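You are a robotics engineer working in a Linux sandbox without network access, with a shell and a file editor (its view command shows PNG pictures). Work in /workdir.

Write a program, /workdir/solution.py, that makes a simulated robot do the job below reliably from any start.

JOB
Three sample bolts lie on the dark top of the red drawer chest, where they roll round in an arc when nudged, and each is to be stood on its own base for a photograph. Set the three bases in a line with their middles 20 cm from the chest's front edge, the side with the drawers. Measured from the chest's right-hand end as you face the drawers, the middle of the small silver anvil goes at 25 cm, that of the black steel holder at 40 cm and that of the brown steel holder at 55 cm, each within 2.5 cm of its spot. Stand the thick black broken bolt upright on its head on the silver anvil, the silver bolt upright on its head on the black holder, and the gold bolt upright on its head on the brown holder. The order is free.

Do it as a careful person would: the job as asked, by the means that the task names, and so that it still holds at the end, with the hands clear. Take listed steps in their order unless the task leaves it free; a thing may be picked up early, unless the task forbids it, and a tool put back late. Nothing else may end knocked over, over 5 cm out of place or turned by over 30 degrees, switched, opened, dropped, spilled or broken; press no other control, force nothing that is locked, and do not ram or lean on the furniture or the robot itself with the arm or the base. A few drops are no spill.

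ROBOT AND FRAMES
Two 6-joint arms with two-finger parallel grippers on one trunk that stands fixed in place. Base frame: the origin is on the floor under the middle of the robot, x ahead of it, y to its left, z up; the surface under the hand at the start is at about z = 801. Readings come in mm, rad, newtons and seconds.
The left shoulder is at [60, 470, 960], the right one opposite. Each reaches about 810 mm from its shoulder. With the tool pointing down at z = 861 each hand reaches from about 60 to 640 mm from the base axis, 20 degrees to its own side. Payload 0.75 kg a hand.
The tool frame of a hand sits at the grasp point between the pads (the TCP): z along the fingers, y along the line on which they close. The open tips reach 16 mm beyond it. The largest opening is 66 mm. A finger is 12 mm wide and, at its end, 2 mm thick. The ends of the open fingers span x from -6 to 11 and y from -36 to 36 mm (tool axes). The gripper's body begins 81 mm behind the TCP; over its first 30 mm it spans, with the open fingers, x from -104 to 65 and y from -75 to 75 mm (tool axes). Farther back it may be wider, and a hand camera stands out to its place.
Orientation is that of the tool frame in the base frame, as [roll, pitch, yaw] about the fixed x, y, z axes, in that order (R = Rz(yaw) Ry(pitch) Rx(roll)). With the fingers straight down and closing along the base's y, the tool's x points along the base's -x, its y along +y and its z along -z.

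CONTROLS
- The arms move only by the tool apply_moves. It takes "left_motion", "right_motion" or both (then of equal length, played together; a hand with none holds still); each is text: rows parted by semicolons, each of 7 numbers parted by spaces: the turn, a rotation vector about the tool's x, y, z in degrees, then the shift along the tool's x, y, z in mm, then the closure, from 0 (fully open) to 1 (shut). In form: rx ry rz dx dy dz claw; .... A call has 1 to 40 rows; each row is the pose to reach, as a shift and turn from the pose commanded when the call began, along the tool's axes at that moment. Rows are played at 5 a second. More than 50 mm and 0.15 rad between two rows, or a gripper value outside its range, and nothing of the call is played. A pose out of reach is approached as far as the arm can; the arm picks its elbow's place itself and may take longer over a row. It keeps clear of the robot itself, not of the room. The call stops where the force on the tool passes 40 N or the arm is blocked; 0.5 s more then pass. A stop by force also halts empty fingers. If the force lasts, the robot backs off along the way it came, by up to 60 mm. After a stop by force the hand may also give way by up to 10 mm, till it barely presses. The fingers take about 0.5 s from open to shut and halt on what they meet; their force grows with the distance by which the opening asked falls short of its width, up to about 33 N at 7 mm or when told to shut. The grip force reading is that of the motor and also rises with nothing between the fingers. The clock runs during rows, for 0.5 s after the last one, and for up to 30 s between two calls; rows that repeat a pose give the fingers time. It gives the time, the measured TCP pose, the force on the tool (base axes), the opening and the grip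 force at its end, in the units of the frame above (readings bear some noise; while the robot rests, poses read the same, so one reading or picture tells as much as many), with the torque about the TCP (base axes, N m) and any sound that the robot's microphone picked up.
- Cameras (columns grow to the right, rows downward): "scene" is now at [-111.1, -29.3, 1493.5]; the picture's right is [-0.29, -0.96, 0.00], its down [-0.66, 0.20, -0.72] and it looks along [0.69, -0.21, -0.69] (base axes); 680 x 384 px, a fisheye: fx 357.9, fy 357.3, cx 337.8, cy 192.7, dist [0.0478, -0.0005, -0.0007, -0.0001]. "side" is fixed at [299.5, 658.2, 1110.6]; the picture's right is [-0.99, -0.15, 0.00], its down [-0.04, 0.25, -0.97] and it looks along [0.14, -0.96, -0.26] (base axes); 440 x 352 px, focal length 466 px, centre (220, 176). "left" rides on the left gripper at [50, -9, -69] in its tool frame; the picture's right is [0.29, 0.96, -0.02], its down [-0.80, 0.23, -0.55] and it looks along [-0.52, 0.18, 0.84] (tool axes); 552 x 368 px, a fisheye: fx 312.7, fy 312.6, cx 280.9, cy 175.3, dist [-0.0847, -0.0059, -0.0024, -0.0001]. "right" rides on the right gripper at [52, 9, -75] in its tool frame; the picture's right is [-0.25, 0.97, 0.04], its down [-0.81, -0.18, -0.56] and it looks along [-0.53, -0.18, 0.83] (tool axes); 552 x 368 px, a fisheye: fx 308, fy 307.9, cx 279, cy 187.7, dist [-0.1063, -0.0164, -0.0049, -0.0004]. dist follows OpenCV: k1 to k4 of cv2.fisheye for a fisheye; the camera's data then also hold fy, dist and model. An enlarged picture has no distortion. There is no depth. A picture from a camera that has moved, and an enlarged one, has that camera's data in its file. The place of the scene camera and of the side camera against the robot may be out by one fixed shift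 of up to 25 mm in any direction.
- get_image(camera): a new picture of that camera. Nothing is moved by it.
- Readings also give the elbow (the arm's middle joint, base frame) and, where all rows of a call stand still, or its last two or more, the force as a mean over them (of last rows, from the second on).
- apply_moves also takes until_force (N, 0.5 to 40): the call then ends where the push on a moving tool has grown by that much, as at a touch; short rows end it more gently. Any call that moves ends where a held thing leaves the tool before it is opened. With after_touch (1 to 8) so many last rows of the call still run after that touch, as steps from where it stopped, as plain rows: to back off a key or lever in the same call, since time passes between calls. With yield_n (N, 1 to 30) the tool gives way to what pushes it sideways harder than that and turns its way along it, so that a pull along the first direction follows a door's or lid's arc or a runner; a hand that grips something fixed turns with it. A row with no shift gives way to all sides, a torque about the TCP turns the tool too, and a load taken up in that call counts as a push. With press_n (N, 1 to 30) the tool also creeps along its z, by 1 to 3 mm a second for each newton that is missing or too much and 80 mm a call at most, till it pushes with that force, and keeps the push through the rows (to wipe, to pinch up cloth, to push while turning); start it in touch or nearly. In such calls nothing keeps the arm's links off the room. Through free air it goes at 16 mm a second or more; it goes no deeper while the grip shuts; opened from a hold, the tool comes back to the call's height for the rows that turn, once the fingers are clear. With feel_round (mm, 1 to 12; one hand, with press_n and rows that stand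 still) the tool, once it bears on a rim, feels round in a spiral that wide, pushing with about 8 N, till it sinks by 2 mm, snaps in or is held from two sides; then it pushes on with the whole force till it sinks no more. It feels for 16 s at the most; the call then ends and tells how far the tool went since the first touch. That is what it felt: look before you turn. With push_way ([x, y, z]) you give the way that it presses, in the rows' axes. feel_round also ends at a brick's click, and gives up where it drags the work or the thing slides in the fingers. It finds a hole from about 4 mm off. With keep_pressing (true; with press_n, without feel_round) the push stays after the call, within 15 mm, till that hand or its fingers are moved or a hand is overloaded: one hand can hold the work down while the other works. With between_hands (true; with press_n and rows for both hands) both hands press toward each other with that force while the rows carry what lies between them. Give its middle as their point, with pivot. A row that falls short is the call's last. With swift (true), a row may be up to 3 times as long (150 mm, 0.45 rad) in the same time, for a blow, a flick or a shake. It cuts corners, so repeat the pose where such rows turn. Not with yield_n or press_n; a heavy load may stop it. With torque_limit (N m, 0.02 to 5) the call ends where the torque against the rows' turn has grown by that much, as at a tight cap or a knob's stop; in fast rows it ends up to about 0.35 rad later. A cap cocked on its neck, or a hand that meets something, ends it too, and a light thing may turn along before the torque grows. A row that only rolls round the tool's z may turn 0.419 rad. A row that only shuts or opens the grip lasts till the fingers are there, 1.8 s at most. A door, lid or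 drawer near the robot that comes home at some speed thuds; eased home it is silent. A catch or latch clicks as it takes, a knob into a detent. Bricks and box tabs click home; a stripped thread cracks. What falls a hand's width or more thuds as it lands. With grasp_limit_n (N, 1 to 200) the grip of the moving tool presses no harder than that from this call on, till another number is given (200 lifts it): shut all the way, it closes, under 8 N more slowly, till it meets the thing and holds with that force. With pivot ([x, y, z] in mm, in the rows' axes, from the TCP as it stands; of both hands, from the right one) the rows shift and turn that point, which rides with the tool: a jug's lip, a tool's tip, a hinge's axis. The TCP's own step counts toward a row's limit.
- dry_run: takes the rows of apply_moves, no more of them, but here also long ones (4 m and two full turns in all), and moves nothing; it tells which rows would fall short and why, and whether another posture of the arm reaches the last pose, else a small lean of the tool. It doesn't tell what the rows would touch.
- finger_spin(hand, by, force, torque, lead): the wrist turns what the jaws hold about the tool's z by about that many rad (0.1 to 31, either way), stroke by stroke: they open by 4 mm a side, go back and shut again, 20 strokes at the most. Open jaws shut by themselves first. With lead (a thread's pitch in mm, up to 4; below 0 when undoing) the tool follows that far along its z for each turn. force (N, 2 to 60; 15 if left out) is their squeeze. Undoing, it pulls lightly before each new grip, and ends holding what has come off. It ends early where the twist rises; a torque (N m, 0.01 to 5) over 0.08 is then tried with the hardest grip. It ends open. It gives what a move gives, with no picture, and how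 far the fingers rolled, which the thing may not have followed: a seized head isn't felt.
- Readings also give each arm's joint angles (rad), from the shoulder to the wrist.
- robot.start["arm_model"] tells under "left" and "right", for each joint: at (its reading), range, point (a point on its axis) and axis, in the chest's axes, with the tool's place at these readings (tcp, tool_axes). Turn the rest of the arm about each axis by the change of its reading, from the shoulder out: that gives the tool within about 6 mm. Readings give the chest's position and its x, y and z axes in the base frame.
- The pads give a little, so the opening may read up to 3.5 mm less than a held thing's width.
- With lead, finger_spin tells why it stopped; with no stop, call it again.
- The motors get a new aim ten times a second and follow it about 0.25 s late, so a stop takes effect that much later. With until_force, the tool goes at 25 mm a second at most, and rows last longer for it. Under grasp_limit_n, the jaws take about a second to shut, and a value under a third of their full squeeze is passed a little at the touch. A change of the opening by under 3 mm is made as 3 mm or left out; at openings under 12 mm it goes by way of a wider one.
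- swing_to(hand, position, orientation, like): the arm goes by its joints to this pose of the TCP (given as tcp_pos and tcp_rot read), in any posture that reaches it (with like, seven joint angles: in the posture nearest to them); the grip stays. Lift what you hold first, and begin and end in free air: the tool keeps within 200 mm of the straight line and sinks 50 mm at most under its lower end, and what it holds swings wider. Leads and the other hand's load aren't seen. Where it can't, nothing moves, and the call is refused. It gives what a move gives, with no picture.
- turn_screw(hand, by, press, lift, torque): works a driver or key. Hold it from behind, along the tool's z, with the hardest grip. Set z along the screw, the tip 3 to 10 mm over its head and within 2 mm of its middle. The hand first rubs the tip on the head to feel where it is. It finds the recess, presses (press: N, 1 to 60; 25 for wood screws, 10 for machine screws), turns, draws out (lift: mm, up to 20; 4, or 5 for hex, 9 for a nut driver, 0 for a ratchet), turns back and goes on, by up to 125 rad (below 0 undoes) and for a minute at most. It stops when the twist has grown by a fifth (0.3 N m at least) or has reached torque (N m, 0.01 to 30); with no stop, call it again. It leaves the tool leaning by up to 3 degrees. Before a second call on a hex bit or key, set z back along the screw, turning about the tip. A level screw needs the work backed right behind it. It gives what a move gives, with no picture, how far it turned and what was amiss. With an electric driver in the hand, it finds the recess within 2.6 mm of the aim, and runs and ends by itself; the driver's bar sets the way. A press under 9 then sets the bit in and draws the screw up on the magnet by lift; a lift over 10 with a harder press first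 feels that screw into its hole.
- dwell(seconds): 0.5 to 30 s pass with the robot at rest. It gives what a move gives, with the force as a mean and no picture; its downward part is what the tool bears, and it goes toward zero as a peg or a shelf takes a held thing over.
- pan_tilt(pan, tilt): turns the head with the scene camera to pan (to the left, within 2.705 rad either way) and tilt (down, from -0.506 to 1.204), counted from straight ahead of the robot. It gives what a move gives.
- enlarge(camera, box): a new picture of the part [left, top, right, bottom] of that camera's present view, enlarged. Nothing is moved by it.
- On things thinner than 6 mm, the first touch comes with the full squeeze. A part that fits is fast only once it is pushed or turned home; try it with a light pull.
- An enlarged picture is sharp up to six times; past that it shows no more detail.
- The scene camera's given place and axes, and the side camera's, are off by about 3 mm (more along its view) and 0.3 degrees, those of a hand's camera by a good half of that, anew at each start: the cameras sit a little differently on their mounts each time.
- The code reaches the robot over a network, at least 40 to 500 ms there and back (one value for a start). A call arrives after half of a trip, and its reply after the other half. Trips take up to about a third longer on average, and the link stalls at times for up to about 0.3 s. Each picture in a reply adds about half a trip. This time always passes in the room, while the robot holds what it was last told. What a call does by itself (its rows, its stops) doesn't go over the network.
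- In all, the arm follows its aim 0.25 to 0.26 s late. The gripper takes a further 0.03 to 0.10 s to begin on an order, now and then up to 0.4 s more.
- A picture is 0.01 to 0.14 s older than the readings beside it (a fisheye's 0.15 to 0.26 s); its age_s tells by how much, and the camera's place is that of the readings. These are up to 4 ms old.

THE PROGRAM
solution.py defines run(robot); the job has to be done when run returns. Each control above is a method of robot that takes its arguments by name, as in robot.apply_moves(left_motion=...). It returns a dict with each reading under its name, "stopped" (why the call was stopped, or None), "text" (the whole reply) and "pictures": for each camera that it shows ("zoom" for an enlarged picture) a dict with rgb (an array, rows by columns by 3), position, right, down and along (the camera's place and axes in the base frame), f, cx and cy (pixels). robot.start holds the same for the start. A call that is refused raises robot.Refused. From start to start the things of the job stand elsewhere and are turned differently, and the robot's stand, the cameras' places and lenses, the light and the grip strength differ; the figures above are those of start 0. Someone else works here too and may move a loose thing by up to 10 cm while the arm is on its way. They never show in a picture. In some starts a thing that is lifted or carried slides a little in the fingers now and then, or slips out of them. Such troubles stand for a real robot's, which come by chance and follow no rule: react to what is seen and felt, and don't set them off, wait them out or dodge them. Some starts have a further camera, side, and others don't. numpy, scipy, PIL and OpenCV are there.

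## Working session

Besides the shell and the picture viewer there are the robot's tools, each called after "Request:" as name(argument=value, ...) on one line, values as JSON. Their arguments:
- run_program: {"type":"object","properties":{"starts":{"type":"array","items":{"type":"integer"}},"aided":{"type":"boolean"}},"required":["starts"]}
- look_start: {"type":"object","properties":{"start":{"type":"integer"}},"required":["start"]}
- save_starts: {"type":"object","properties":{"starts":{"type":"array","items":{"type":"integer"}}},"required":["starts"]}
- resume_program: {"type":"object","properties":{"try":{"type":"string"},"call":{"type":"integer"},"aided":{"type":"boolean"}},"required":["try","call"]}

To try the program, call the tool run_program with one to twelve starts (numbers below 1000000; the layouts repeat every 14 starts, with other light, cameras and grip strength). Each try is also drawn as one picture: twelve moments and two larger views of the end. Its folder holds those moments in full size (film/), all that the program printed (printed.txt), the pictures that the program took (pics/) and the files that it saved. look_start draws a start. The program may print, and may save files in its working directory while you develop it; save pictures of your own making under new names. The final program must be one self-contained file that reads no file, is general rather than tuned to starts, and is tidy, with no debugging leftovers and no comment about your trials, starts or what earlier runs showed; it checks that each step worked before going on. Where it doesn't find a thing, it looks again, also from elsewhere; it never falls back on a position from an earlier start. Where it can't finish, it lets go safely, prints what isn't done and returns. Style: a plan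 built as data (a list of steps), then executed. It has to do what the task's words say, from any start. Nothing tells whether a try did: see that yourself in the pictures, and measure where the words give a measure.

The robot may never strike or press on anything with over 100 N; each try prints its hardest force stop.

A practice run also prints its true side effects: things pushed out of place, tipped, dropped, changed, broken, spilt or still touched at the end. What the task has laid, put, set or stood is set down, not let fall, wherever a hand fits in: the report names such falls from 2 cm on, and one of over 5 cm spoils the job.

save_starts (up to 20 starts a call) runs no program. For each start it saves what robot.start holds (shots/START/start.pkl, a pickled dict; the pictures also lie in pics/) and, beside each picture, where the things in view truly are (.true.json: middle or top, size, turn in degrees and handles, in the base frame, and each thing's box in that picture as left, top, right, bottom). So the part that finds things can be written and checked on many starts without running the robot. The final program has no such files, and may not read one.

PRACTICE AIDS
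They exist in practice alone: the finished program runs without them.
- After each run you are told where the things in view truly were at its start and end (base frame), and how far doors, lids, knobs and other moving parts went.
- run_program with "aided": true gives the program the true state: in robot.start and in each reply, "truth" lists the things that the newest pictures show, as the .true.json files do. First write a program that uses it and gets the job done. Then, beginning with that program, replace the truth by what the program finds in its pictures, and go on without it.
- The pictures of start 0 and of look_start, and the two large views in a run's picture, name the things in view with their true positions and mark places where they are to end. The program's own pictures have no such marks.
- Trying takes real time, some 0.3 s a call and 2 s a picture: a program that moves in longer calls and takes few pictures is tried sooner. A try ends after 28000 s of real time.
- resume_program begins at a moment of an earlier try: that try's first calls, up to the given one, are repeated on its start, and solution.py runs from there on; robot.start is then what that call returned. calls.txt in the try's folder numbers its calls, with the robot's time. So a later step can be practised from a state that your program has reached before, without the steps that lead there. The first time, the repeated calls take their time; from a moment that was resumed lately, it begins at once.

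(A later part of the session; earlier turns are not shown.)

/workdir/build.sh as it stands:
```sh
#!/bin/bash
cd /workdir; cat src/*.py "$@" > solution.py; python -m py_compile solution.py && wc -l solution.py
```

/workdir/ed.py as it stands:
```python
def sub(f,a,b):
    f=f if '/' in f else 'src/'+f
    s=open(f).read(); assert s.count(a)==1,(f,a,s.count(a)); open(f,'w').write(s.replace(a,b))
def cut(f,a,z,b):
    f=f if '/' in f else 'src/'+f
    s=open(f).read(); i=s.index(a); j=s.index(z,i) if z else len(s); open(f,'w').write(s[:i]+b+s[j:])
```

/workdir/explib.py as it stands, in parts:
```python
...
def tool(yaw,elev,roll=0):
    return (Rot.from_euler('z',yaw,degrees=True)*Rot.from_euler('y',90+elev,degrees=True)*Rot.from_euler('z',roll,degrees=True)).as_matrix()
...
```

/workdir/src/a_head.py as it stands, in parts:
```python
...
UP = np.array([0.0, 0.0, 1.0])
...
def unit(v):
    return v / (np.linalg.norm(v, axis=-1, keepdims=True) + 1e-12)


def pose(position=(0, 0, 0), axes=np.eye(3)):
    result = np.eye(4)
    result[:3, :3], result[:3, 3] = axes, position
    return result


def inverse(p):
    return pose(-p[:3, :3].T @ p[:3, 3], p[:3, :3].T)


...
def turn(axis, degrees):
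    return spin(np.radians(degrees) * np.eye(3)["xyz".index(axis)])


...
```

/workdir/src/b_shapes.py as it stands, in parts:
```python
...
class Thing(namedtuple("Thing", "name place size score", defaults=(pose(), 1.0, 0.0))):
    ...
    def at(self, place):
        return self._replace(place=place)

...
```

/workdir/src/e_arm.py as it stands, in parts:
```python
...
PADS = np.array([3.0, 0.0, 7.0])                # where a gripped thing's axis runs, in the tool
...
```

```bash
cd /workdir && cat src/f_plan.py
```

```text
# ---------------------------------------------------------------- the plan

ORDER = ("black holder", "brown holder", "gold bolt", "silver bolt", "anvil", "broken bolt")
STANDOFF = 100  # from so far back a hand first looks at a thing
NEARBY = 150    # nearer than this, one thing may keep the hands from another
RIGHTING = 25   # a base let go at this tilt rocks onto its foot
HARD = 25       # the cost above which a step is a last resort
NO_STEP = np.inf, None

# The fingers slant by so many degrees toward a thing's foot and lean round its axis if it lies;
# the hand's camera is on the side of the foot, unless the grasp is flipped.
Grasp = namedtuple("Grasp", "slant lean flipped")
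# An arm takes a thing by a grasp and leaves it as goal, on the base of that name or on the top.
Step = namedtuple("Step", "words arm grasp goal base")


def cheapest(options):
    return min(options, key=lambda option: option[0], default=NO_STEP)


def grasps(thing, upright):
    """Each (cost, grasp) for a thing that is to be left upright or lying."""
    if not upright:
        slants = (0, -10, 10, 20, -20, 30, -30, 40, -40) + (() if thing.is_bolt else (-50, -60))
    elif thing.is_bolt or not thing.upright:
        slants = (20, 15, 25, 10, 30, 5, 40)
    else:
        slants = (70, 60, 80, 50, 45, 90, 40, 35, 30)
    leans = (0,) if upright or thing.upright else (0, 15, -15, 28, -28)
    return [(0.06 * rank ** 2 + abs(lean) / 2 + flipped, Grasp(slant, lean, flipped))
            for lean in leans for flipped in ((False,) if upright else (False, True))
            for rank, slant in enumerate(slants)]


def hold(thing, grasp):
    """A thing as a load, in the tool frame.

    The fingers are on its post, clear of its foot; a base met from its foot is held by that.
    """
    height = thing.size * thing.shape.foot_height
    if thing.is_bolt:
        height += 17 + min(grasp.slant, 0) ** 2 / 65
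    else:
        height += 16 if grasp.slant >= 0 else -8
    axes = turn("y", 90 + grasp.slant) @ turn("z", 180 * grasp.flipped)
    return thing.at(inverse(pose(UP * height - axes @ (PADS + [0, 0, abs(grasp.lean) / 6]), axes)))


def girth(load):
    """How thick a load is between the pads."""
    by_foot = (PADS - load.foot) @ load.axis < load.size * load.shape.foot_height
    return 2 * load.size * (load.shape.foot_radius if by_foot else load.shape.post_radius)


def opening_for(load, lean=0):
    """How wide the fingers open; less where they lean, to keep the lower one off the top."""
    return min(girth(load) + 28 - 0.55 * abs(lean), OPEN)


def way_off(thing, tool):
    """The direction from which the fingers come to a thing, and in which they leave it."""
    return -tool[:3, 2] if thing.upright else unit(UP - tool[2, 1] * tool[:3, 1])


def stance(world, arm, thing, load, others, near=None, lean=0):
    """The best (cost, posture) for having the hand on a thing that sits in it as the load does."""
    unturned = inverse(load.place)
    if thing.upright:
        turns = range(0, 360, 10)
    else:
        turns = [heading(-thing.place[2, :3]) - heading(unturned[:3, 2]) + lean]
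    postures = [(0.5 * q[3] ** 2 + 0.3 * q[5] ** 2 + (max(0, 1.4 - q[2]) / 0.3) ** 2
                 + (0 if near is None else 0.3 * np.abs(q - near).max()), q) for degrees in turns
                for q in arm.solutions(thing.place @ pose(axes=turn("z", degrees)) @ unturned)]
    points = hand_points(opening_for(load, lean))
    doubt, options = 0.06 * np.linalg.norm(points, axis=1), []
    for cost, q in sorted(postures, key=lambda option: option[0]):
        if cost > cheapest(options)[0]:
            break
        tool, haul = arm.tool_at(q), arm.haul(q, thing)
        ways = STANDOFF * way_off(thing, tool), haul, haul + 35 * UP
        lines = [arm.line(q, shifted(tool, way), 35) for way in ways]
        if None in lines:
            continue
        passed, at = np.vstack(lines), apply(tool, points)
        room = min((at[:, 2] - TOP - doubt)[points[:, 2] < -25].min(),
                   *[(world.distance(at + part * way, others) - doubt).min()
                     for way in ways if way.any() for part in (0, 0.3, 0.6, 1)],
                   *[2 * world.distance(thing.skin() + part * haul, others).min() - 10
                     for part in (0.3, 0.6, 1) if haul.any()])
        bend = min((passed - JOINTS_FROM).min(), (JOINTS_TO - passed).min(),
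                   np.abs(passed[:, 4]).min() - 0.1)
        if room > 3 and bend > 0.08:
            options.append((cost + np.linalg.norm(haul) / 30 + (max(0, 30 - room) / 8) ** 2
                            + (max(0, 0.33 - bend) / 0.12) ** 2, q))
    return cheapest(options)


def taking(world, arm, thing, grasp, others):
    return stance(world, arm, thing, hold(thing, grasp), others, lean=grasp.lean)


def is_laden(things, thing):
    return thing.upright and any(other.upright and np.linalg.norm(other.foot - thing.top) < 22
                                 for other in things.values())


def is_done(world, things, name):
    thing = things.get(name)
    if not thing or not thing.upright or (name in world.fallen and thing is world.things.get(name)):
        return False
    if name in SPOT_OF:
        tolerance = 19 if is_laden(things, thing) else 13
        return np.linalg.norm(thing.foot - world.spot(name)) < tolerance
    return (is_done(world, things, BASE_OF[name])
            and np.linalg.norm(thing.foot - things[BASE_OF[name]].top) < 8)


def without(things, name):
    return {other: thing for other, thing in things.items() if other != name}


def is_free(world, things, goal, margin):
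    return world.distance(goal.skin(), without(things, goal.name).values()).min() > margin


def neighbours(things, thing):
    """The things near a thing, the nearest first."""
    gaps = {name: np.linalg.norm(other.middle - thing.middle)
            for name, other in without(things, thing.name).items()}
    return [things[name] for name in sorted(gaps, key=gaps.get) if gaps[name] < NEARBY]


def free_places(world, things, thing):
    """The thing at free places on the top, off the others' spots, the nearest first."""
    attitudes = [(0, 0)]
    if thing.is_bolt or not thing.upright:
        attitudes = [(thing.shape.lying_tilt, yaw) for yaw in (0, 55, -55)]
    taken = world.clutter + [world.spot(name) for name in SPOT_OF if name != thing.name]
    spots = sorted((apply(world.chest, [back, left, -TOP])
                    for back in (90, 140, 190) for left in range(80, 850, 50)),
                   key=lambda spot: np.linalg.norm((spot - thing.middle)[:2]))
    places = [thing.resting(tilt, yaw + heading(world.chest[:3, 0])).moved(spot)
              for spot in spots for tilt, yaw in attitudes]
    return [place for place in places
            if is_free(world, things, place, 35) and place.distance(taken).min() > 45]


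class Planner:
    """Works out steps for things as they will lie by then, given as a dict by their names."""

    def __init__(self, world, arms):
        self.world, self.arms, self.cleared = world, arms, set()

    def steps_to(self, things, goals, words, base=None):
        """For each of a thing's goals, the best (cost, step) that brings it there."""
        takings = {}
        for goal in goals:
            thing, others = things[goal.name], without(things, goal.name).values()
            options = []
            for (cost, grasp), arm in itertools.product(grasps(thing, goal.upright), self.arms):
                cost += self.world.failures[arm, thing.name, grasp] ** 2 + 3 * goal.axis[1] ** 2
                if cost > cheapest(options)[0] or is_laden(things, thing):
                    continue
                if (arm, grasp) not in takings:
                    takings[arm, grasp] = taking(self.world, arm, thing, grasp, others)
                first, posture = takings[arm, grasp]
                if cost + first < cheapest(options)[0]:
                    last, _ = stance(self.world, arm, goal, hold(thing, grasp), others, posture)
                    options.append((cost + first + last, Step(words, arm, grasp, goal, base)))
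            yield cheapest(options)

    def is_hemmed_in(self, things, thing):
        """Whether its neighbours keep the hands from a thing that is still to be taken."""
        def can_take(others, limit):
            return any(cost + taking(self.world, arm, thing, grasp, others)[0] < limit
                       for cost, grasp in grasps(thing, thing.upright) for arm in self.arms)

        near = neighbours(things, thing)
        return bool(near and not is_done(self.world, things, thing.name)
                    and not can_take(near, HARD) and can_take([], HARD - 3))

    def final_step(self, things, name):
        """The best (cost, step) that brings a thing to where the job wants it."""
        base = BASE_OF.get(name)
        if base and not is_done(self.world, things, base):
            return NO_STEP
        if base:
            goal = things[name].at(pose(things[base].top))
        else:
            goal = things[name].resting(0 if things[name].upright else RIGHTING, 0)
            goal = goal.moved((self.world.spot(name) - goal.foot) * [1, 1, 0])
        if not is_free(self.world, without(things, base), goal, 12) or any(
                self.is_hemmed_in({**things, name: goal}, near)
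                and not self.is_hemmed_in(without(things, name), near)
                for near in neighbours(things, goal)):
            return NO_STEP
        words = f"stand the {name} on the {base}" if base else f"set the {name} on its spot"
        return next(self.steps_to(things, [goal], words, base))

    def detour(self, things, mover, name, limit):
        """The best (cost, steps) that put one thing elsewhere, so that a final step gets easier."""
        extra = least = 15 if is_done(self.world, things, mover) else 3
        if mover != name and least + 2 < limit:
            least += self.final_step(without(things, mover), name)[0]
        options = [(limit, None)]
        if least + 2 < limit:
            steps = self.steps_to(things, free_places(self.world, things, things[mover]),
                                  f"move the {mover} to a handier place")
            for tried, (cost, step) in enumerate(steps):
                if cost + least < cheapest(options)[0]:
                    more, last = self.final_step({**things, mover: step.goal}, name)
                    options.append((cost + extra + more, [step, last]))
                if cheapest(options)[0] < least + 2 + tried / 8:
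                    break
        return cheapest(options[1:])

    def clearing(self, things, thing):
        """A step that takes a neighbour well away from a thing, unless that was planned before."""
        for mover in neighbours(things, thing):
            if (mover.name, thing.name) in self.cleared:
                continue
            places = [place for place in free_places(self.world, things, mover)
                      if np.linalg.norm(place.middle - thing.middle) > NEARBY][:20]
            words = f"take the {mover.name} out of the way"
            cost, step = cheapest(self.steps_to(things, places, words))
            if cost < HARD:
                self.cleared.add((mover.name, thing.name))
                return step
        return None

    def next_steps(self, things):
        """Steps to free a thing, else for the first task that is not hard, else for the easiest."""
        for thing in things.values():
            if self.is_hemmed_in(things, thing) and (step := self.clearing(things, thing)):
                return [step]
        options = [NO_STEP]
        for name in ORDER:
            is_due = (name in things and not is_done(self.world, things, name)
                      and (name in SPOT_OF or is_done(self.world, things, BASE_OF[name])))
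            if is_due and cheapest(options)[0] > HARD:
                cost, step = self.final_step(things, name)
                options.append((cost, [step]))
                for mover in (name, *without(things, name)):
                    options.append(self.detour(things, mover, name, cheapest(options)[0]))
        return cheapest(options)[1]

    def progress(self, things):
        return sum(is_done(self.world, things, name) for name in SHAPES)

    def plan(self):
        """The list of steps that leads from what is seen now as near to the goal as may be."""
        things, plan = dict(self.world.things), []
        stages = [(self.progress(things), plan)]
        while len(plan) < 16 and (steps := self.next_steps(things)):
            things.update((step.goal.name, step.goal) for step in steps)
            plan = plan + steps
            stages.append((self.progress(things), plan))
        return max(stages, key=lambda stage: stage[0])[1]
```

```bash
cd /workdir && cat src/g_steps.py
```

```text
# ---------------------------------------------------------------- doing a step

def sight(arm, thing, *reaches):
    """Look for a thing with the hand's camera, near where it is expected and then farther."""
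    picture = arm.picture()
    if arm.load:
        arm.see_load(picture)
    for reach in reaches:
        if sighting := arm.sight(picture, thing, reach):
            return sighting
    raise Setback(f"the {arm.side} hand does not see the {thing.name} where it was")


def first_look(world, arm, thing):
    """Sight a thing; the scene camera tells whether a surprise is due to it or to the hand."""
    sighting = sight(arm, thing, 48, 80)
    if (sighting.surprise > 12 or not arm.proven) and not world.still_there(thing):
        arm.travel(arm.rest)
        if not world.still_there(thing):
            raise Setback(f"the {thing.name} has been moved")
        arm.travel(sighting.joints)
    arm.correct(sighting)


def take(world, arm, thing, grasp):
    """Come up to a thing, looking again and again; grip it, draw it nearer if need be, lift it."""
    _, posture = taking(world, arm, thing, grasp, world.others(thing.name))
    if posture is None:
        raise Setback(f"the {thing.name} cannot be taken as planned")
    tool, load = arm.tool_at(posture), hold(thing, grasp)
    way = way_off(thing, tool)
    standoff = shifted(tool, STANDOFF * way)
    arm.grip(opening_for(load, grasp.lean))
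    arm.travel(arm.solve(standoff, posture))
    first_look(world, arm, thing)
    arm.settle(standoff, 15)
    for distance, reach, tolerance in ((50, 20, 7), (22, 12, 4), (0, 10, 3)):
        goal = shifted(tool, distance * way)
        for _ in range(3):
            arm.settle(goal, 0.7 * tolerance)
            sighting = sight(arm, thing, reach)
            arm.correct(sighting)
            if arm.miss(goal) < tolerance:
                break
        else:
            raise Setback(f"the {arm.side} hand does not get to the {thing.name}")
    arm.grip(0)
    if abs(arm.width + 1.5 - girth(load)) > 4:
        arm.grip(opening_for(load, grasp.lean))
        raise Setback(f"the {arm.side} hand did not get a proper hold of the {thing.name}")
    arm.proven.append(sighting)
    nearer = shifted(arm.tool, arm.haul(arm.joints, thing))
    for _ in range(3):
        attempt(arm.settle, nearer, 12, 1)
    arm.load = sighting.seen
    del world.things[thing.name]
    arm.settle(shifted(arm.tool, 30 * UP), 6)
    arm.see_load(arm.picture())


def placing(arm, tool, goal):
    """The tool pose, as near the given one as may be, that has the load at its goal."""
    held = tool @ arm.load.place
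    axes = turn_between(held[:3, 2], goal.axis) @ held[:3, :3]
    return pose(goal.foot, axes) @ inverse(arm.load.place)


def touch_down(arm, goal, step, beyond):
    """Sink step by step over a pose until the load rests and the hand sinks no more."""
    trail = []
    while len(trail) < 3 or trail[-3][0] - arm.tool[2, 3] > 0.6 * step:
        height = arm.tool[2, 3]
        if height < goal[2, 3] - beyond:
            raise Setback(f"nothing is felt under the {arm.load.name}")
        trail.append((height, arm.ordered))
        arm.glide(shifted(goal, UP * (height - step - goal[2, 3])))
    arm.play([trail[-3][1]])


def set_on_top(arm, posture, goal):
    tool, hover = arm.tool_at(posture), arm.haul(posture, goal) + 30 * UP
    arm.travel(arm.solve(shifted(tool, hover), posture))
    arm.see_load(arm.picture())
    tool = placing(arm, tool, goal)
    arm.settle(shifted(tool, hover), 8)
    arm.glide(shifted(tool, 15 * UP), pace=5)
    touch_down(arm, tool, 3.5, 25)


def beside(arm, tool, back, aside, up, nod=0):
    """A pose off the given one, with the fingers nodding down by so many degrees."""
    way = unit(tool[:3, 2] * [-1, -1, 0])
    return shifted(tool @ pose(axes=turn("y", nod)),
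                   back * way + aside * arm.sign * np.cross(UP, way) + up * UP)


def come_beside(world, arm, posture, goal, base, side):
    """Carry a bolt up to its base from one side, where it does not hide the base."""
    tool, near = arm.tool_at(posture), (27, 45 * side, 15)
    for up, nod in itertools.product((-5, 10, 25), (15, 10, 5, 0)):
        paths = [arm.line(posture, beside(arm, tool, *place), 20)
                 for place in ((85, 55 * side, up, nod), near)]
        if all(paths) and min(arm.room(q, world.others(base.name)) for q in sum(paths, [])) > 18:
            break
    else:
        raise Setback(f"there is no room on that side of the {base.name}")
    arm.travel(paths[0][-1])
    sighting = sight(arm, base, 30, 50)
    if sighting.surprise > 15 and not world.still_there(base):
        raise Setback(f"the {base.name} seems to have been moved")
    arm.correct(sighting)
    arm.settle(beside(arm, placing(arm, tool, goal), *near), 3)


def lower(arm, tool, goal, base, watch_base):
    """Bring a held bolt down on its base until it rests; tell whether the base was seen."""
    def over(height):
        return shifted(placing(arm, tool, goal), height * UP)

    screens, saw_base = base.moved(3 * UP).solids(), False
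    for height, tolerance in ((13, 3), (4, 1.5)):
        for _ in range(3):
            arm.settle(over(height), 0.8 * tolerance)
            picture = arm.picture()
            arm.see_load(picture, screens)
            if watch_base and (sighting := arm.sight(picture, base, 6)):
                arm.correct(sighting)
                saw_base = True
            if arm.miss(over(height)) < tolerance:
                break
    touch_down(arm, over(0), 2, 12)
    arm.see_load(arm.picture(), screens)
    return saw_base


def set_on_base(world, arm, posture, goal, base):
    """Set a held bolt down on its base, again until a camera shows it in the middle."""
    tool = arm.tool_at(posture)
    if not any(arm.width > EMPTY and attempt(come_beside, world, arm, posture, goal, base, side)
               for side in (1, -1)):
        raise Setback(f"the {goal.name} did not get to the {base.name}")
    for repeat in range(4):
        saw_base = lower(arm, tool, goal.at(pose(base.top)), base, watch_base=not repeat)
        saw_bolt, base = arm.see_resting(base)
        if not (saw_bolt or saw_base):
            break
        off = np.linalg.norm(([arm.held.foot, arm.held.middle] - base.top)[:, :2], axis=1)
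        if off.max() < base.shape.post_radius / 5 + 1.4 + repeat / 2:
            return
    raise Setback(f"the {goal.name} is not seen to stand squarely on the {base.name}")


def let_go(world, arm, thing, opening):
    """Open the fingers gently and draw them away from a thing that rests."""
    arm.load, world.things[thing.name] = None, thing
    world.fallen.discard(thing.name)
    for width in (arm.width + 5, arm.width + 12, opening):
        arm.grip(width)
    arm.glide(shifted(arm.tool, 70 * way_off(thing, arm.tool)), pace=7)


def leave(world, arm, goal, base=None):
    """Carry the load to its goal, on a base or on the top, and let go of it there."""
    _, posture = stance(world, arm, goal, arm.load, world.things.values(), arm.joints)
    if posture is None:
        raise Setback(f"the {goal.name} cannot be put there as it is held")
    if base:
        set_on_base(world, arm, posture, goal, base)
    else:
        set_on_top(arm, posture, goal)
    rested = placing(arm, arm.tool, goal) @ arm.load.place
    let_go(world, arm, goal.at(rested), OPEN if base else opening_for(arm.load))


def execute(world, step):
    print(step.words)
    base = world.things.get(step.base)
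    take(world, step.arm, world.things[step.goal.name], step.grasp)
    leave(world, step.arm, step.goal.at(pose(base.top)) if base else step.goal, base)
    step.arm.travel(step.arm.rest)


def check(world):
    """See that everything is where the plan expects it."""
    expected = dict(world.things)
    world.survey()
    for name, thing in expected.items():
        seen = world.things.get(name)
        if (not seen or np.linalg.norm([seen.foot - thing.foot, seen.top - thing.top]) > 20
                or is_done(world, expected, name) > is_done(world, world.things, name)):
            raise Setback(f"the {name} is not where the plan expects it")


# ---------------------------------------------------------------- after a setback

def rise(arm, height):
    """Lift the hand: straight up, or else along its fingers or toward its shoulder."""
    tool = arm.tool
    for way in (UP, -tool[:3, 2], unit(UP + unit(arm.shoulder - tool[:3, 3]))):
        if arm.line(arm.joints, shifted(tool, height * way), 10):
            return arm.settle(shifted(tool, height * way), 10, tries=2)
    arm.travel(arm.solve(shifted(tool, height * UP), arm.joints))


def put_down_here(world, arm):
    attempt(touch_down, arm, arm.tool, 4, arm.held.middle[2] - TOP)
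    if arm.still_holds():
        let_go(world, arm, arm.held, OPEN)


def recover(world, arm, thing):
    """Put a thing back if it is still held, and bring the hand clear."""
    places = [thing] * int(thing.foot[2] < TOP + 30) + free_places(world, world.things, thing)
    handy = (place for place in places if arm.load and is_free(world, world.things, place, 5)
             and stance(world, arm, place, arm.load, world.things.values())[0] < 15)
    for place in itertools.islice(handy, 3):
        if arm.still_holds():
            if arm.room(arm.joints, world.things.values()) < 15:
                attempt(rise, arm, 25)
            attempt(leave, world, arm, place)
    if arm.still_holds():
        attempt(put_down_here, world, arm)
    for _ in range(3):
        if arm.tool[2, 3] < TOP + 180:
            attempt(rise, arm, 60)
        if attempt(arm.travel, arm.rest):
            break


# ---------------------------------------------------------------- the job

def search_by_hand(world, arm, across):
    """Look for the missing things with a hand's camera from over the top's front."""
    front = apply(world.chest, [40, across, 220])
    arm.grip(OPEN)
    arm.travel(arm.solve(pose(front, turn("y", 180)), arm.rest))
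    if world.things:
        nearest = min(world.things.values(), key=lambda thing: thing.distance([front])[0])
        if sighting := arm.sight(arm.picture(), nearest, 48):
            arm.correct(sighting)
    picture = dict(arm.picture(), fingers=arm.screens())
    world.search(picture, lambda point: picture)


def look_around(world, arms):
    """Find all things; for one that is missing, look again from elsewhere."""
    world.survey()
    for outlook in OUTLOOKS[1:]:
        if world.missing():
            world.face(outlook)
            world.search(world.overview(), world.close_up)
    for arm, places in zip(arms, ((560, 760), (350, 150))):
        for across in places:
            if world.missing():
                attempt(search_by_hand, world, arm, across)
        arm.correct()
        attempt(arm.travel, arm.rest)


def work(world, arms):
    """Plan and execute; after a setback look and plan anew, until nothing is left to do."""
    for _ in range(14):
        look_around(world, arms)
        plan = Planner(world, arms).plan()
        if not plan:
            return
        for step in plan:
            thing = world.things[step.goal.name]
            went_through = attempt(execute, world, step)
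            step.arm.correct()
            if not went_through:
                world.failures[step.arm, thing.name, step.grasp] += 1
                recover(world, step.arm, thing)
                break
            if not attempt(check, world):
                break
    look_around(world, arms)


def run(robot):
    world = World(robot)
    arms = [Arm(robot, world, side) for side in ("left", "right")]
    for arm in arms:
        attempt(arm.swing, arm.rest)
    if any(attempt(world.measure_chest, outlook) for outlook in OUTLOOKS):
        work(world, arms)
    undone = [f"the {name} does not stand on its {'base' if name in BASE_OF else 'spot'}"
              for name in SHAPES if not is_done(world, world.things, name)]
    print("Not done: " + "; ".join(undone) if undone else "Done: each bolt stands on its base.")
```

```bash
cd /workdir && python - <<'E'
from ed import *
sub('f_plan.py','''    height = thing.size * thing.shape.foot_height
    if thing.is_bolt:
        height += 17 + min(grasp.slant, 0) ** 2 / 65
    else:
        height += 16 if grasp.slant >= 0 else -8
    axes = turn("y", 90 + grasp.slant) @ turn("z", 180 * grasp.flipped)
    return thing.at(inverse(pose(UP * height - axes @ (PADS + [0, 0, abs(grasp.lean) / 6]), axes)))
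''','''    height, depth = thing.size * thing.shape.foot_height, -abs(grasp.lean) / 6
    if thing.is_bolt:
        height += 17 + min(grasp.slant, 0) ** 2 / 65
    elif grasp.slant >= 0:
        height += 16
    else:
        height, depth = height - 8, depth - grasp.slant / 10
    axes = turn("y", 90 + grasp.slant) @ turn("z", 180 * grasp.flipped)
    return thing.at(inverse(pose(UP * height - axes @ (PADS - [0, 0, depth]), axes)))
''')
sub('f_plan.py','''    """The direction from which the fingers come to a thing, and in which they leave it."""
    return -tool[:3, 2] if thing.upright else unit(UP - tool[2, 1] * tool[:3, 1])
''','''    """The direction from which the fingers come to a thing, and in which they leave it.

    For one that lies, it is as steep as keeps the thing in view of the hand's camera.
    """
    if thing.upright:
        return -tool[:3, 2]
    return tool[:3, :3] @ unit(np.array([max(tool[2, 0], -0.2), 0, tool[2, 2]]))
''')
E
./build.sh debug_tail.py; nproc; (timeout 560 python sim.py > sim.out 2>&1 &) ; timeout 500 python t39.py 'range(0,20)' 2>&1 | tail -25 | cut -c1-170
```

```text
1676 solution.py
2
0 0 anvil [290 162] hd -67 gap 49 8s m:anvil(-20,28,0) ok 
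1 1 black [254 481] hd 112 gap 72 12s m:black(-10,-28,0) ok 
2 2 anvil [204 220] hd -144 gap 88 5s m:anvil(-10,0,1) ok 
3 3 anvil [208 273] hd 34 gap 85 4s m:anvil(-20,0,0) ok 
4 4 brown [194 550] hd -141 gap 101 14s  ok 
5 5 brown [267 593] hd 19 gap 63 12s m:brown(-30,-15,0) ok 
6 6 black [223 480] hd -5 gap 106 7s m:black(-30,0,0) ok 
7 7 anvil [224 189] hd 108 gap 61 5s m:anvil(-10,0,0) ok 
8 8 brown [326 610] hd -47 gap 4 30s m:brown(-30,28,0) ok 
9 9 black [207 492] hd -102 gap 120 6s  ok 
10 10 anvil [212 252] hd -175 gap 106 1s  ok 
11 11 black [234 447] hd 53 gap 95 7s m:black(-30,0,0) ok 
12 12 brown [310 643] hd 126 gap 17 7s  ok 
13 13 anvil [225 217] hd 28 gap 88 5s m:anvil(-30,0,0) ok 
14 17 black [128 499] hd -129 gap 147 29s m:black(0,0,1) m:brown(60,0,0) m:gold (-10,0,0) ok 
15 0 anvil [263 185] hd -154 gap 64 7s m:anvil(0,0,1) ok 
16 1 brown [248 689] hd -136 gap 50 18s m:brown(-10,15,0) ok 
17 2 brown [216 610] hd 77 gap 64 4s  ok 
18 3 anvil [233 117] hd -11 gap 28 5s m:anvil(-30,0,0) ok 
19 4 brown [279 606] hd 112 gap 47 13s  ok 
```

```bash
cd /workdir && cat src/c_pictures.py src/d_world.py
```

```text
# ---------------------------------------------------------------- pictures

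CELL = 3    # pixels to a square of the coarse search


def camera_axes(picture):
    return np.array([picture["right"], picture["down"], picture["along"]], float)


def carried(picture, by):
    """The picture with its camera's pose changed by a pose."""
    right, down, along = camera_axes(picture) @ by[:3, :3].T
    return dict(picture, position=apply(by, picture["position"]),
                right=right, down=down, along=along)


def project(picture, points):
    """The pixels at which a picture shows the given points."""
    local = (np.asarray(points, float) - picture["position"]) @ camera_axes(picture).T
    x, y, z = np.moveaxis(local, -1, 0)
    if "dist" in picture:
        off_axis = np.hypot(x, y) + 1e-9
        theta = np.minimum(np.arctan2(off_axis, z), 1.15)
        gain = theta * np.polyval([*picture["dist"][::-1], 1], theta ** 2) / off_axis
    else:
        gain = 1 / np.maximum(z, 1e-3)
    return np.stack([picture["cx"] + picture["f"] * gain * x,
                     picture["cy"] + picture.get("fy", picture["f"]) * gain * y], axis=-1)


def sample(image, pixels):
    return cv2.remap(image, pixels.astype(np.float32), None, cv2.INTER_LINEAR,
                     borderMode=cv2.BORDER_REPLICATE)


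def within(image, pixels, margin=0):
    size = np.array(image.shape[1::-1]) - 1
    return ((pixels >= margin) & (pixels <= size - margin)).all(axis=-1)


def contrast(gx, gy, nx, ny, polarity=0):
    """How steeply a picture changes across an edge, less its change along the edge."""
    across, along = gx * nx + gy * ny, gy * nx - gx * ny
    steep = np.sqrt((across ** 2).mean(axis=-1))
    steep = np.where(polarity * across.sum(axis=-1) < 0, 0.1 * steep, steep)
    return np.maximum(steep - 1.5 * np.sqrt((along ** 2).mean(axis=-1)), 0)


class View:
    """A picture redrawn as if aimed at a point, at so many pixels a mm there.

    Screens are convex solids that hide what lies behind them.
    """

    def __init__(self, picture, centre, reach, density, screens=()):
        self.eye, self.density, self.screens = np.array(picture["position"]), density, screens
        axes = Rotation.from_matrix(camera_axes(picture)).as_matrix()
        self.axes = axes @ turn_between(axes[2], unit(centre - self.eye)).T
        self.f = density * np.linalg.norm(centre - self.eye)
        self.half = int(reach * density)
        grid = np.dstack(np.meshgrid(*[np.arange(2 * self.half + 1.0)] * 2))
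        source = project(picture, self.eye + 100 * self.rays(grid))
        shrink = np.linalg.norm(source[self.half, self.half + 1] - source[self.half, self.half])
        image = picture["rgb"].astype(np.float32)
        image = cv2.GaussianBlur(image, (0, 0), max(0.5, 0.45 * shrink))
        self.rgb = sample(image, source)
        self.valid = ndimage.binary_erosion(within(image, source, 1), iterations=2)
        smooth = cv2.GaussianBlur(self.rgb, (0, 0), 0.8)
        self.gx = cv2.Sobel(smooth, -1, 1, 0, scale=1 / 8) * self.valid[..., None]
        self.gy = cv2.Sobel(smooth, -1, 0, 1, scale=1 / 8) * self.valid[..., None]
        size = np.sqrt((self.gx ** 2 + self.gy ** 2).mean(axis=2))[self.valid]
        self.grain = 0.4 + 2.5 * (np.percentile(size, 35) if size.size else 1)

    def rays(self, pixels):
        flat = (pixels - self.half) / self.f
        return unit(np.concatenate([flat, np.ones_like(flat[..., :1])], axis=-1) @ self.axes)

    def pixels(self, points):
        local = (points - self.eye) @ self.axes.T
        return self.half + self.f * local[..., :2] / np.maximum(local[..., 2:], 1e-3)

    def shows(self, points):
        pixels = self.pixels(points)
        shown = within(self.rgb, pixels)
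        column, row = pixels[shown].round().astype(int).T
        shown[shown] = self.valid[row, column]
        for planes in self.screens:
            shown &= ~hidden_by(planes, points, self.eye)
        return shown

    def outline(self, thing):
        """A thing's edges here: points, normals, polarity, weights and the share in view."""
        axes = thing.place[:3, :3]
        points, tangents, bright, weight = thing.shape.edges(
            (self.eye - thing.foot) @ axes / thing.size)
        points = apply(thing.place, thing.size * points)
        pixels = self.pixels(points)
        tangents = self.pixels(points + tangents @ axes.T) - pixels
        weight = weight * np.minimum(1, np.linalg.norm(tangents, axis=1) / self.density)
        normals = unit(tangents[:, ::-1] * [1, -1])
        to_bright = self.pixels(points + bright @ axes.T) - pixels
        polarity = np.sign((to_bright * normals).sum(axis=1).round(3))
        keep = self.shows(points)
        share = weight[keep].sum() / (weight.sum() + 1e-9)
        return points[keep], normals[keep], polarity[keep], weight[keep], share

    def tint(self, thing):
        """The logarithm of the colour inside a thing's outline, against the top around it."""
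        points = self.outline(thing)[0]
        inner = (points + thing.foot + np.outer((points - thing.foot) @ thing.axis, thing.axis)) / 2
        inner = np.vstack([inner[self.shows(inner)], thing.middle])
        return np.log((np.median(sample(self.rgb, self.pixels(inner)[None])[0], axis=0) + 10)
                      / (np.percentile(self.rgb[self.valid], 40, axis=0) + 10))

    def colour(self, thing):
        red, green, blue = self.tint(thing)
        if max(red - green, green - blue) > 0.18:
            return "brown" if red - green > green - blue else "gold"
        return "black" if green < -0.4 else "silver"

    def nearest_edges(self, pixels, normals, polarity, window):
        """For each edge point: how far off the likeliest edge is, and how clear it is."""
        steps = np.arange(-np.ceil(2 * window) - 1, np.ceil(2 * window) + 2)
        lines = pixels[:, None] + normals[:, None] * steps[:, None]
        steep = contrast(sample(self.gx, lines), sample(self.gy, lines),
                         normals[:, :1, None], normals[:, 1:, None], polarity[:, None])
        before, here, after = steep[:, :-2], steep[:, 1:-1], steep[:, 2:]
        offset = steps[1:-1] + np.clip(
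            0.5 * (after - before) / np.maximum(2 * here - before - after, 1e-6), -0.5, 0.5)
        clear = here ** 2 / (here ** 2 + self.grain ** 2) * (here >= before) * (here > after)
        merit = clear * here ** 0.2 * np.exp(-0.5 * (offset / window) ** 2)
        chosen = np.arange(len(pixels)), merit.argmax(axis=1)
        return offset[chosen], clear[chosen]

    def edge_maps(self):
        """For twelve directions: how clear an edge lies in each square of CELL pixels."""
        maps = []
        for direction in np.arange(12, dtype=np.float32) * np.pi / 12:
            steep = contrast(self.gx, self.gy, np.cos(direction), np.sin(direction))
            clear = (steep ** 2 / (steep ** 2 + self.grain ** 2)).astype(np.float32)
            clear = cv2.dilate(clear, np.ones((CELL, CELL), np.uint8))
            maps.append(cv2.GaussianBlur(clear, (0, 0), 0.5 * CELL)[::CELL, ::CELL])
        maps = np.array(maps)
        return maps - 0.6 * maps.mean(axis=0)

    def slide(self, thing, reach):
        """Slide a thing's outline over the view: the best (merit, ray through its middle)."""
        points, normals, _, weight, _ = self.outline(thing)
        if len(points) < 20:
            return []
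        span = int(reach * self.density / CELL)
        cells = (self.pixels(points) / CELL).round().astype(int)
        bins = (np.arctan2(normals[:, 1], normals[:, 0]) * 12 / np.pi).round().astype(int) % 12
        padded = np.pad(self.edge_maps, ((0, 0), (span, span + 2), (span, span + 2)))
        side = 2 * span + 1
        merit = np.zeros((side, side), np.float32)
        for (column, row), direction, share in zip(cells, bins, (weight / weight.sum()).tolist()):
            merit += share * padded[direction, row:row + side, column:column + side]
        peaks = np.argwhere(merit == cv2.dilate(merit, np.ones((5, 5), np.uint8)))
        peaks = peaks[np.argsort(-merit[tuple(peaks.T)])[:2]]
        middle = self.pixels(thing.middle)
        return [(merit[tuple(p)], self.rays(middle + CELL * (p[::-1] - span))) for p in peaks]

    def refine(self, thing, ways, windows=(3, 2, 2, 1.2, 1.2, 0.7, 0.7, 0.5, 0.5)):
        """Draw a thing's edges onto those of the view, by the ways that freedoms() gives."""
        spent = np.zeros(len(ways))
        for window in (*windows, None):
            points, normals, polarity, weight, share = self.outline(thing)
            if len(points) < 20:
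                return thing._replace(score=0.0)
            pixels = self.pixels(points)
            offset, clear = self.nearest_edges(pixels, normals, polarity,
                                               max(1.0, (window or windows[-1]) * self.density))
            if window is None:
                near = np.exp(-0.5 * (offset / max(0.8, 0.5 * self.density)) ** 2)
                score = np.average(clear * near, weights=weight) * min(1, 3 * share)
                return thing._replace(score=score)
            flow = (ways[:, None, :3] + np.cross(ways[:, None, 3:6], points - thing.middle)
                    + ways[:, None, 6:] * (points - thing.foot))
            slopes = ((self.pixels(points + 0.01 * flow) - pixels) * normals).sum(axis=2).T * 100
            spread, step = max(0.5, 0.6 * window * self.density), 0 * spent
            for _ in range(3):
                trust = 0.3 * weight * clear / (spread ** 2 + (offset - slopes @ step) ** 2)
                step = np.linalg.solve((slopes.T * trust) @ slopes + np.eye(len(spent)),
                                       (slopes.T * trust) @ offset - spent)
            spent += step
            change = step @ ways
            place = turned_about(thing.middle, spin(change[3:6])) @ thing.place
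            thing = Thing(thing.name, shifted(place, change[:3]), thing.size * (1 + change[6]))


def freedoms(shift=(0, 0, 0), degrees=(0, 0, 0), growth=0, axes=np.eye(3)):
    """The ways in which a thing may be off, each at its likely size.

    A row holds a shift (3), a turn about its middle (3) and a growth about its foot (1).
    """
    rows = np.diag([*shift, *np.radians(degrees), growth])
    rows[:, :3], rows[:, 3:6] = rows[:, :3] @ axes.T, rows[:, 3:6] @ axes.T
    return rows[np.abs(rows).sum(axis=1) > 0]


def best_fit(view, thing, guesses, ways, count=4):
    """Refine the likeliest guesses, each (merit, thing); keep the best that turned but little."""
    fits = [(0, thing._replace(score=0.0))]
    for _, guess in sorted(guesses, key=lambda pair: -pair[0])[:count]:
        fit = view.refine(guess, ways)
        fits.append((fit.score - (angle(fit.axis, guess.axis) / 30) ** 2, fit))
    return max(fits, key=lambda pair: pair[0])[1]


def find_resting(view, variants, reach, growth=0):
    """The best fit near a view's middle among variants of a thing, each kept at its height."""
    def on_ray(thing, ray):
        return thing.moved(view.eye - thing.middle
                           + ray * (thing.middle[2] - view.eye[2]) / ray[2])

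    guesses = [(merit, on_ray(thing, ray)) for thing in variants
               for merit, ray in view.slide(on_ray(thing, view.axes[2]), reach)]
    ways = freedoms((5, 5, 0), (0, 0, 8), growth)
    fit = best_fit(view, variants[0], guesses, ways)
    if fit.is_bolt and not fit.upright:
        ways = np.vstack([ways, freedoms(degrees=(0, 0, 5), axes=fit.place[:3, :3])])
        fit = best_fit(view, fit, [(0, rolled) for rolled in fit.rolls()], ways)
    return fit


def find_near(picture, variants, reach, ways, screens):
    """The best fit in a hand's picture among variants of a thing.

    It may be up to reach mm off, but less in height.
    """
    thing = variants[0]
    view = View(picture, thing.middle, thing.shape.length / 2 + 20 + reach, 2.0, screens)
    guesses = []
    for variant, farther in itertools.product(variants, np.arange(-(reach // 12), 1 + reach // 12)):
        sight = variant.middle - view.eye
        distance = np.linalg.norm(sight) + 9 * farther
        guesses += [(merit, variant.moved(ray * distance - sight)) for merit, ray
                    in view.slide(variant.moved(unit(sight) * distance - sight), reach)]
    level = [(merit, guess) for merit, guess in guesses
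             if abs(guess.middle[2] - thing.middle[2]) < 13 + reach / 5]
    fit = best_fit(view, thing, level + [(np.inf, thing)], ways, 4 + reach // 8)
    view = View(picture, fit.middle, thing.shape.length / 2 + 20, 3.0, screens)
    return view.refine(fit, ways, (1, 0.7, 0.7, 0.5, 0.5, 0.4))


# ---------------------------------------------------------------- the chest and what is on it

DEPTH = 356.0   # of the chest's top, up to the board at its back; it gives the scene its scale
BEVEL = 3.0     # of the top's edges
BOARD = 230.0   # the board's height over the top
COLOUR_OF = {"anvil": "silver", "black holder": "black", "brown holder": "brown",
             "broken bolt": "black", "silver bolt": "silver", "gold bolt": "gold"}
SURE = 0.38     # the least score of a fit that is believed
PLAIN = 0.53    # the same, whatever its colour, where it can be no other thing
OUTLOOKS = ((-0.17, 0.87), (-0.4, 0.8), (0.1, 0.87), (-0.25, 0.95))     # the head's pan and tilt


def top_view(picture, frame, back, left):
    """A picture redrawn from above: the logarithm of its colours on a grid in a frame."""
    back, left = np.meshgrid(back, left, indexing="ij")
    pixels = project(picture, apply(frame, np.dstack([back, left, 0 * back])))
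    return np.log(sample(picture["rgb"].astype(np.float32), pixels) + 10)


def steps_across(strip):
    """How much the colour changes from row to row, over most of a strip's width."""
    change = ndimage.gaussian_filter1d(strip, 1.2, axis=0, order=1)
    return np.abs(np.median(change, axis=1)).max(axis=1)


def first_step(strip):
    """The row of the first long edge in a strip."""
    size = steps_across(strip)
    rows = np.flatnonzero((size > 0.03) & (size == ndimage.maximum_filter1d(size, 5)))
    if not len(rows):
        raise Setback("an edge of the chest is not in view")
    return rows[0] + 0.0


def find_chest(picture):
    """The top's depth, and a frame at its front right corner: x to the back, y to the left."""
    def far_steps(yaw):
        return steps_across(top_view(picture, pose(UP * TOP, turn("z", yaw)), far, length[::5]))

    far, length, out = np.arange(450, 800), np.arange(-400, 250, 2), np.arange(450)
    yaw = 0
    for offsets in (np.arange(-20, 20, 0.8), np.arange(-0.8, 0.8, 0.1)):
        yaw = max(yaw + offsets, key=lambda guess: (far_steps(guess) ** 2).sum())
    frame, middle = pose(UP * TOP, turn("z", yaw)), far[far_steps(yaw).argmax()] - DEPTH / 2
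    back = first_step(top_view(picture, frame, middle + out, length))
    front = first_step(top_view(picture, frame, middle - out, length)) + BEVEL
    right = first_step(top_view(picture, frame, middle + np.arange(-140, 140), -300 - out)
                       .swapaxes(0, 1)) + BEVEL
    if abs(back + front - DEPTH) > 0.1 * DEPTH:
        raise Setback("the chest's top was not recognised")
    return back + front, frame @ pose([middle - front, -300 - right, 0])


class World:
    """What the cameras have seen: the chest, the job's things and other small things."""

    def __init__(self, robot):
        self.robot, self.camera_shift = robot, pose()
        self.outlook, self.wide, self.close_ups = None, None, []
        self.chest, self.things, self.clutter = None, {}, []
        self.first_seen = {}        # each thing as it was first found, for its size and score
        self.fallen = set()         # the things that slipped out and were not set down since
        self.failures = Counter()   # how often each way of holding a thing came to nothing

    def face(self, outlook):
        if outlook != self.outlook:
            self.robot.pan_tilt(pan=outlook[0], tilt=outlook[1])
            self.robot.dwell(seconds=0.5)
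            self.wide = self.robot.get_image(camera="scene")["pictures"]["scene"]
        self.outlook, self.close_ups = outlook, []

    def enlarged(self, pixel, half):
        centre = np.clip(pixel, half, np.array(self.wide["rgb"].shape[1::-1]) - half)
        box = np.r_[centre - half, centre + half].astype(int).tolist()
        return carried(self.robot.enlarge(camera="scene", box=box)["pictures"]["zoom"],
                       self.camera_shift)

    def overview(self):
        return self.enlarged([self.wide["cx"], self.wide["cy"]], 190)

    def close_up(self, point):
        """An enlarged picture of a point: a new one, unless one of this survey shows it."""
        for picture in self.close_ups:
            if within(picture["rgb"], project(picture, point), len(picture["rgb"]) / 4):
                return picture
        pixel = project(carried(self.wide, self.camera_shift), point)
        self.close_ups.append(self.enlarged(pixel, 56))
        return self.close_ups[-1]

    def measure_chest(self, outlook):
        """Find the chest, and from its depth the camera's height over it."""
        self.face(outlook)
        picture = self.overview()
        depth, _ = find_chest(picture)
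        shift = pose(UP * (picture["position"][2] - TOP) * (DEPTH / depth - 1))
        _, self.chest = find_chest(carried(picture, shift))
        self.camera_shift = shift

    def missing(self):
        return [name for name in SHAPES if name not in self.things]

    def others(self, name):
        return [thing for thing in self.things.values() if thing.name != name]

    def fit(self, picture, point, variants, reach, growth=0):
        """The best fit of a thing near a point, and whether it has the thing's colour."""
        margin = [0, 0, 0, 0 if variants[0].upright else 2]     # keeps the others' edges out
        screens = [solid + margin for other in self.others(variants[0].name)
                   if np.linalg.norm(other.middle - point) < 170 for solid in other.solids()]
        view = View(picture, point, 85, 2.0, screens + picture.get("fingers", []))
        thing = find_resting(view, variants, reach, growth)
        if thing.upright and not thing.is_bolt:     # a bolt on it must not count for its colour
            view.screens += Thing("silver bolt", pose(thing.top)).solids()
        return thing, thing.score > SURE and view.colour(thing) == COLOUR_OF[thing.name]

    def fits(self, name, tipped, spots, close_up):
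        """The fits of a standing or tipped thing at the spots, and of a bolt on the bases."""
        thing = self.first_seen.get(name, Thing(name))
        if tipped:
            tilts = [thing.shape.lying_tilt] + ([] if thing.is_bolt else [90])
            variants = [thing.resting(tilt, yaw) for tilt in tilts for yaw in range(0, 360, 8)]
        else:
            variants = [thing.resting(0, yaw) for yaw in range(0, 60 if thing.is_bolt else 1, 15)]
        growth = 0 if thing.is_bolt or name in self.first_seen else 0.05
        places = [(spot, variants) for spot in spots]
        if thing.is_bolt and not tipped:
            places += [(base.top + UP * thing.shape.length / 2,
                        [variant.moved(base.top - base.foot) for variant in variants])
                       for base in self.things.values() if base.upright and not base.is_bolt]
        return [self.fit(close_up(spot), spot, variants, 40, growth) for spot, variants in places]

    def accept(self, things):
        """Take in the best fits of missing things that do not run into known ones."""
        for thing in sorted(things, key=lambda fit: -fit.score):
            if thing.name not in self.things and all(
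                    other.distance([thing.middle])[0] > 3 for other in self.things.values()):
                self.things[thing.name] = thing
                self.first_seen.setdefault(thing.name, thing)

    def busy_spots(self, picture):
        """The places on the top where something with sharp edges lies."""
        back, left = np.arange(9, DEPTH - 6, 2), np.arange(9, 950, 2)
        image = top_view(picture, self.chest, back, left)
        slope = np.hypot(*[ndimage.gaussian_filter(image, (0.8, 0.8, 0), order)
                           for order in ((1, 0, 0), (0, 1, 0))]).max(axis=2)
        busy = ndimage.gaussian_filter(np.minimum(slope / 0.08, 1) ** 2, 6)
        peaks = np.argwhere((busy == ndimage.maximum_filter(busy, 21)) & (busy > 0.4))
        spots = [apply(self.chest, [back[row], left[column], 0]) for row, column in peaks]
        return [spot for spot in spots if within(picture["rgb"], project(picture, spot))]

    def search(self, overview, close_up):
        """Look for the missing things wherever an overview shows something."""
        spots = self.busy_spots(overview)
        for kind, attitudes in ((SPOT_OF, [False]), (BASE_OF, [True, False]), (SPOT_OF, [True])):
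            fits = [fit for name in self.missing() if name in kind for tipped in attitudes
                    for fit in self.fits(name, tipped, spots, close_up)]
            self.accept(thing for thing, has_its_colour in fits if has_its_colour)
            if sum(name in kind for name in self.missing()) == 1:
                self.accept(thing for thing, _ in fits if thing.score > PLAIN)
        self.clutter = [spot for spot in spots if all(
            thing.distance([spot])[0] > 25 for thing in self.things.values())]

    def seen_again(self, known, reach):
        """A thing as the scene camera shows it within reach of where it was, or None."""
        thing, has_its_colour = self.fit(self.close_up(known.middle), known.middle, [known], reach)
        return thing if has_its_colour or thing.score > PLAIN else None

    def still_there(self, known):
        self.face(OUTLOOKS[0])
        thing = self.seen_again(known, 6)
        return thing is not None and np.linalg.norm(thing.middle - known.middle) < 4

    def survey(self):
        """Find each thing where it was last, or else anywhere on the top."""
        self.face(OUTLOOKS[0])
        for known in sorted(self.things.values(), key=lambda thing: not thing.is_bolt):
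            del self.things[known.name]
            thing = self.seen_again(known, 30)
            if thing and thing.score > 0.75 * self.first_seen[thing.name].score:
                self.accept([thing])
        if self.missing():
            self.search(self.overview(), self.close_up)

    def spot(self, name):
        return apply(self.chest, [*SPOT_OF[name], 0])

    def distance(self, points, things):
        """How far each point is from the board and from the given things."""
        back, left, up = apply(inverse(self.chest), points).T
        board = np.linalg.norm(np.maximum([DEPTH - back, -30 - left, up - BOARD], 0), axis=0)
        return np.min([board] + [thing.distance(points) for thing in things], axis=0)
```

```bash
cd /workdir && sleep 20; tail -20 sim.out | cut -c1-170; pgrep -f sim.py
```

```text
0 3.5 sink 6 46 {'black': 30, 'brown': 30, 'gold ': 55, 'silve': 63, 'anvil': 30, 'broke': 60}
1 7.7 sink 6 43 {'black': 30, 'brown': 30, 'gold ': 55, 'silve': 63, 'anvil': 30, 'broke': 61}
2 2.7 sink 5 44 {'black': 30, 'brown': 30, 'gold ': 55, 'silve': 63, 'anvil': 30, 'broke': 63}
3 18.5 sink 5 49 {'black': 30, 'brown': 50, 'gold ': 56, 'silve': 65, 'anvil': 30, 'broke': 58}
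4 11.7 sink 7 50 {'black': 30, 'brown': 30, 'gold ': 55, 'silve': 63, 'anvil': 30, 'broke': 62}
5 7.2 sink 6 48 {'black': 30, 'brown': 30, 'gold ': 54, 'silve': 61, 'anvil': 30, 'broke': 63}
6 2.6 sink 6 43 {'black': 30, 'brown': 30, 'gold ': 54, 'silve': 62, 'anvil': 30, 'broke': 60}
7 8.4 sink 5 49 {'black': 30, 'brown': 30, 'gold ': 54, 'silve': 62, 'anvil': 30, 'broke': 61}
8 3.5 sink 6 46 {'black': 30, 'brown': 30, 'gold ': 53, 'silve': 61, 'anvil': 30, 'broke': 62}
9 3.2 sink 5 43 {'black': 30, 'brown': 30, 'gold ': 55, 'silve': 63, 'anvil': 30, 'broke': 57}
10 12.3 sink 7 45 {'black': 30, 'brown': 30, 'gold ': 55, 'silve': 64, 'anvil': 30, 'broke': 59}
11 12.3 sink 5 45 {'black': 30, 'brown': 30, 'gold ': 55, 'silve': 63, 'anvil': 30, 'broke': 57}
12 4.9 sink 5 49 {'black': 30, 'brown': 30, 'gold ': 53, 'silve': 61, 'anvil': 30, 'broke': 58}
13 8.8 sink 6 46 {'black': 30, 'brown': 30, 'gold ': 55, 'silve': 63, 'anvil': 30, 'broke': 58}
17 25.1 sink 6 52 {'black': 30, 'brown': 50, 'gold ': 56, 'silve': 64, 'anvil': 30, 'broke': 58}
```

Request:
resume_program(try="024_start203", call=87)

```text
start 203: the program ran to its end; ended at 689 s after 500 calls; force stops 0; side effects: none; picture: runs/027_start203/film.png
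truly, at the start (base frame, mm): threaded bolt holder middle [578.0, 54.0, 831.0], turned 120.0 degrees; fixture chest top top [457.0, 424.0, 807.0], turned -88.0 degrees; m-twenty hex bolt middle [430.0, -197.0, 820.0], turned -88.0 degrees; small spare anvil middle [557.0, -426.0, 830.0], turned -149.0 degrees; broken bolt middle [464.0, -376.0, 822.0], turned -88.0 degrees; threaded bolt holder middle [549.0, 206.0, 827.0], turned -86.0 degrees; m-twenty hex bolt middle [432.0, 223.0, 820.0], turned -88.0 degrees; m-sixteen wedges drawer middle [406.0, 197.0, 688.0], slid to 0.0 (shut 0.0, open 240.0); m-twenty wedges drawer middle [426.0, -253.0, 688.0], slid to 0.0 (shut 0.0, open 240.0); m-sixteen washer middle [592.0, -325.0, 809.0], turned -120.0 degrees
truly, at the end (base frame, mm): threaded bolt holder middle [507.0, -79.0, 831.0], turned 40.0 degrees; fixture chest top top [457.0, 424.0, 807.0], turned -88.0 degrees; m-twenty hex bolt middle [509.0, -76.0, 890.0], turned -52.0 degrees; small spare anvil middle [517.0, -223.0, 830.0], turned -113.0 degrees; broken bolt middle [519.0, -222.0, 895.0], turned -65.0 degrees; threaded bolt holder middle [503.0, 75.0, 827.0], turned -96.0 degrees; m-twenty hex bolt middle [502.0, 75.0, 883.0], turned -130.0 degrees; impact record sheet middle [438.0, 624.0, 807.0], its own corners [[330.0, 478.0, 807.0], [539.0, 472.0, 807.0], [547.0, 769.0, 807.0], [338.0, 775.0, 808.0]], 100% lying open; m-twelve wedges drawer middle [387.0, 646.0, 688.0], slid to 0.0 (shut 0.0, open 240.0); m-sixteen washer middle [592.0, -325.0, 809.0], turned -120.0 degrees; m-twenty wedges drawer middle [426.0, -253.0, 688.0], slid to 0.0 (shut 0.0, open 240.0)
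truly, parts that move: m-sixteen wedges drawer slides from 0 (shut) to 240 (open) mm: 0 at the start, 0 to 0 on the way, 0 at the end; m-twenty wedges drawer slides from 0 (shut) to 240 (open) mm: 0 at the start, 0 to 0 on the way, 0 at the end; m-twelve wedges drawer slides from 0 (shut) to 240 (open) mm: 0 at the start, 0 to 0 on the way, 0 at the end; m-twenty holders drawer slides from 0 (shut) to 240 (open) mm: 0 at the start, 0 to 0 on the way, 0 at the end; m-sixteen holders drawer slides from 0 (shut) to 240 (open) mm: 0 at the start, 0 to 0 on the way, 0 at the end; m-twenty washers drawer slides from 0 (shut) to 240 (open) mm: 31.2 at the start, 31.2 to 31.2 on the way, 31.2 at the end
calls 500 t 687 real 923 move black holder to a handier place|right arm stopped: stopped (right hand): held thing l|move black holder to a handier place|black holder is not where plan expects it|Done: each bolt stands on its base.
```

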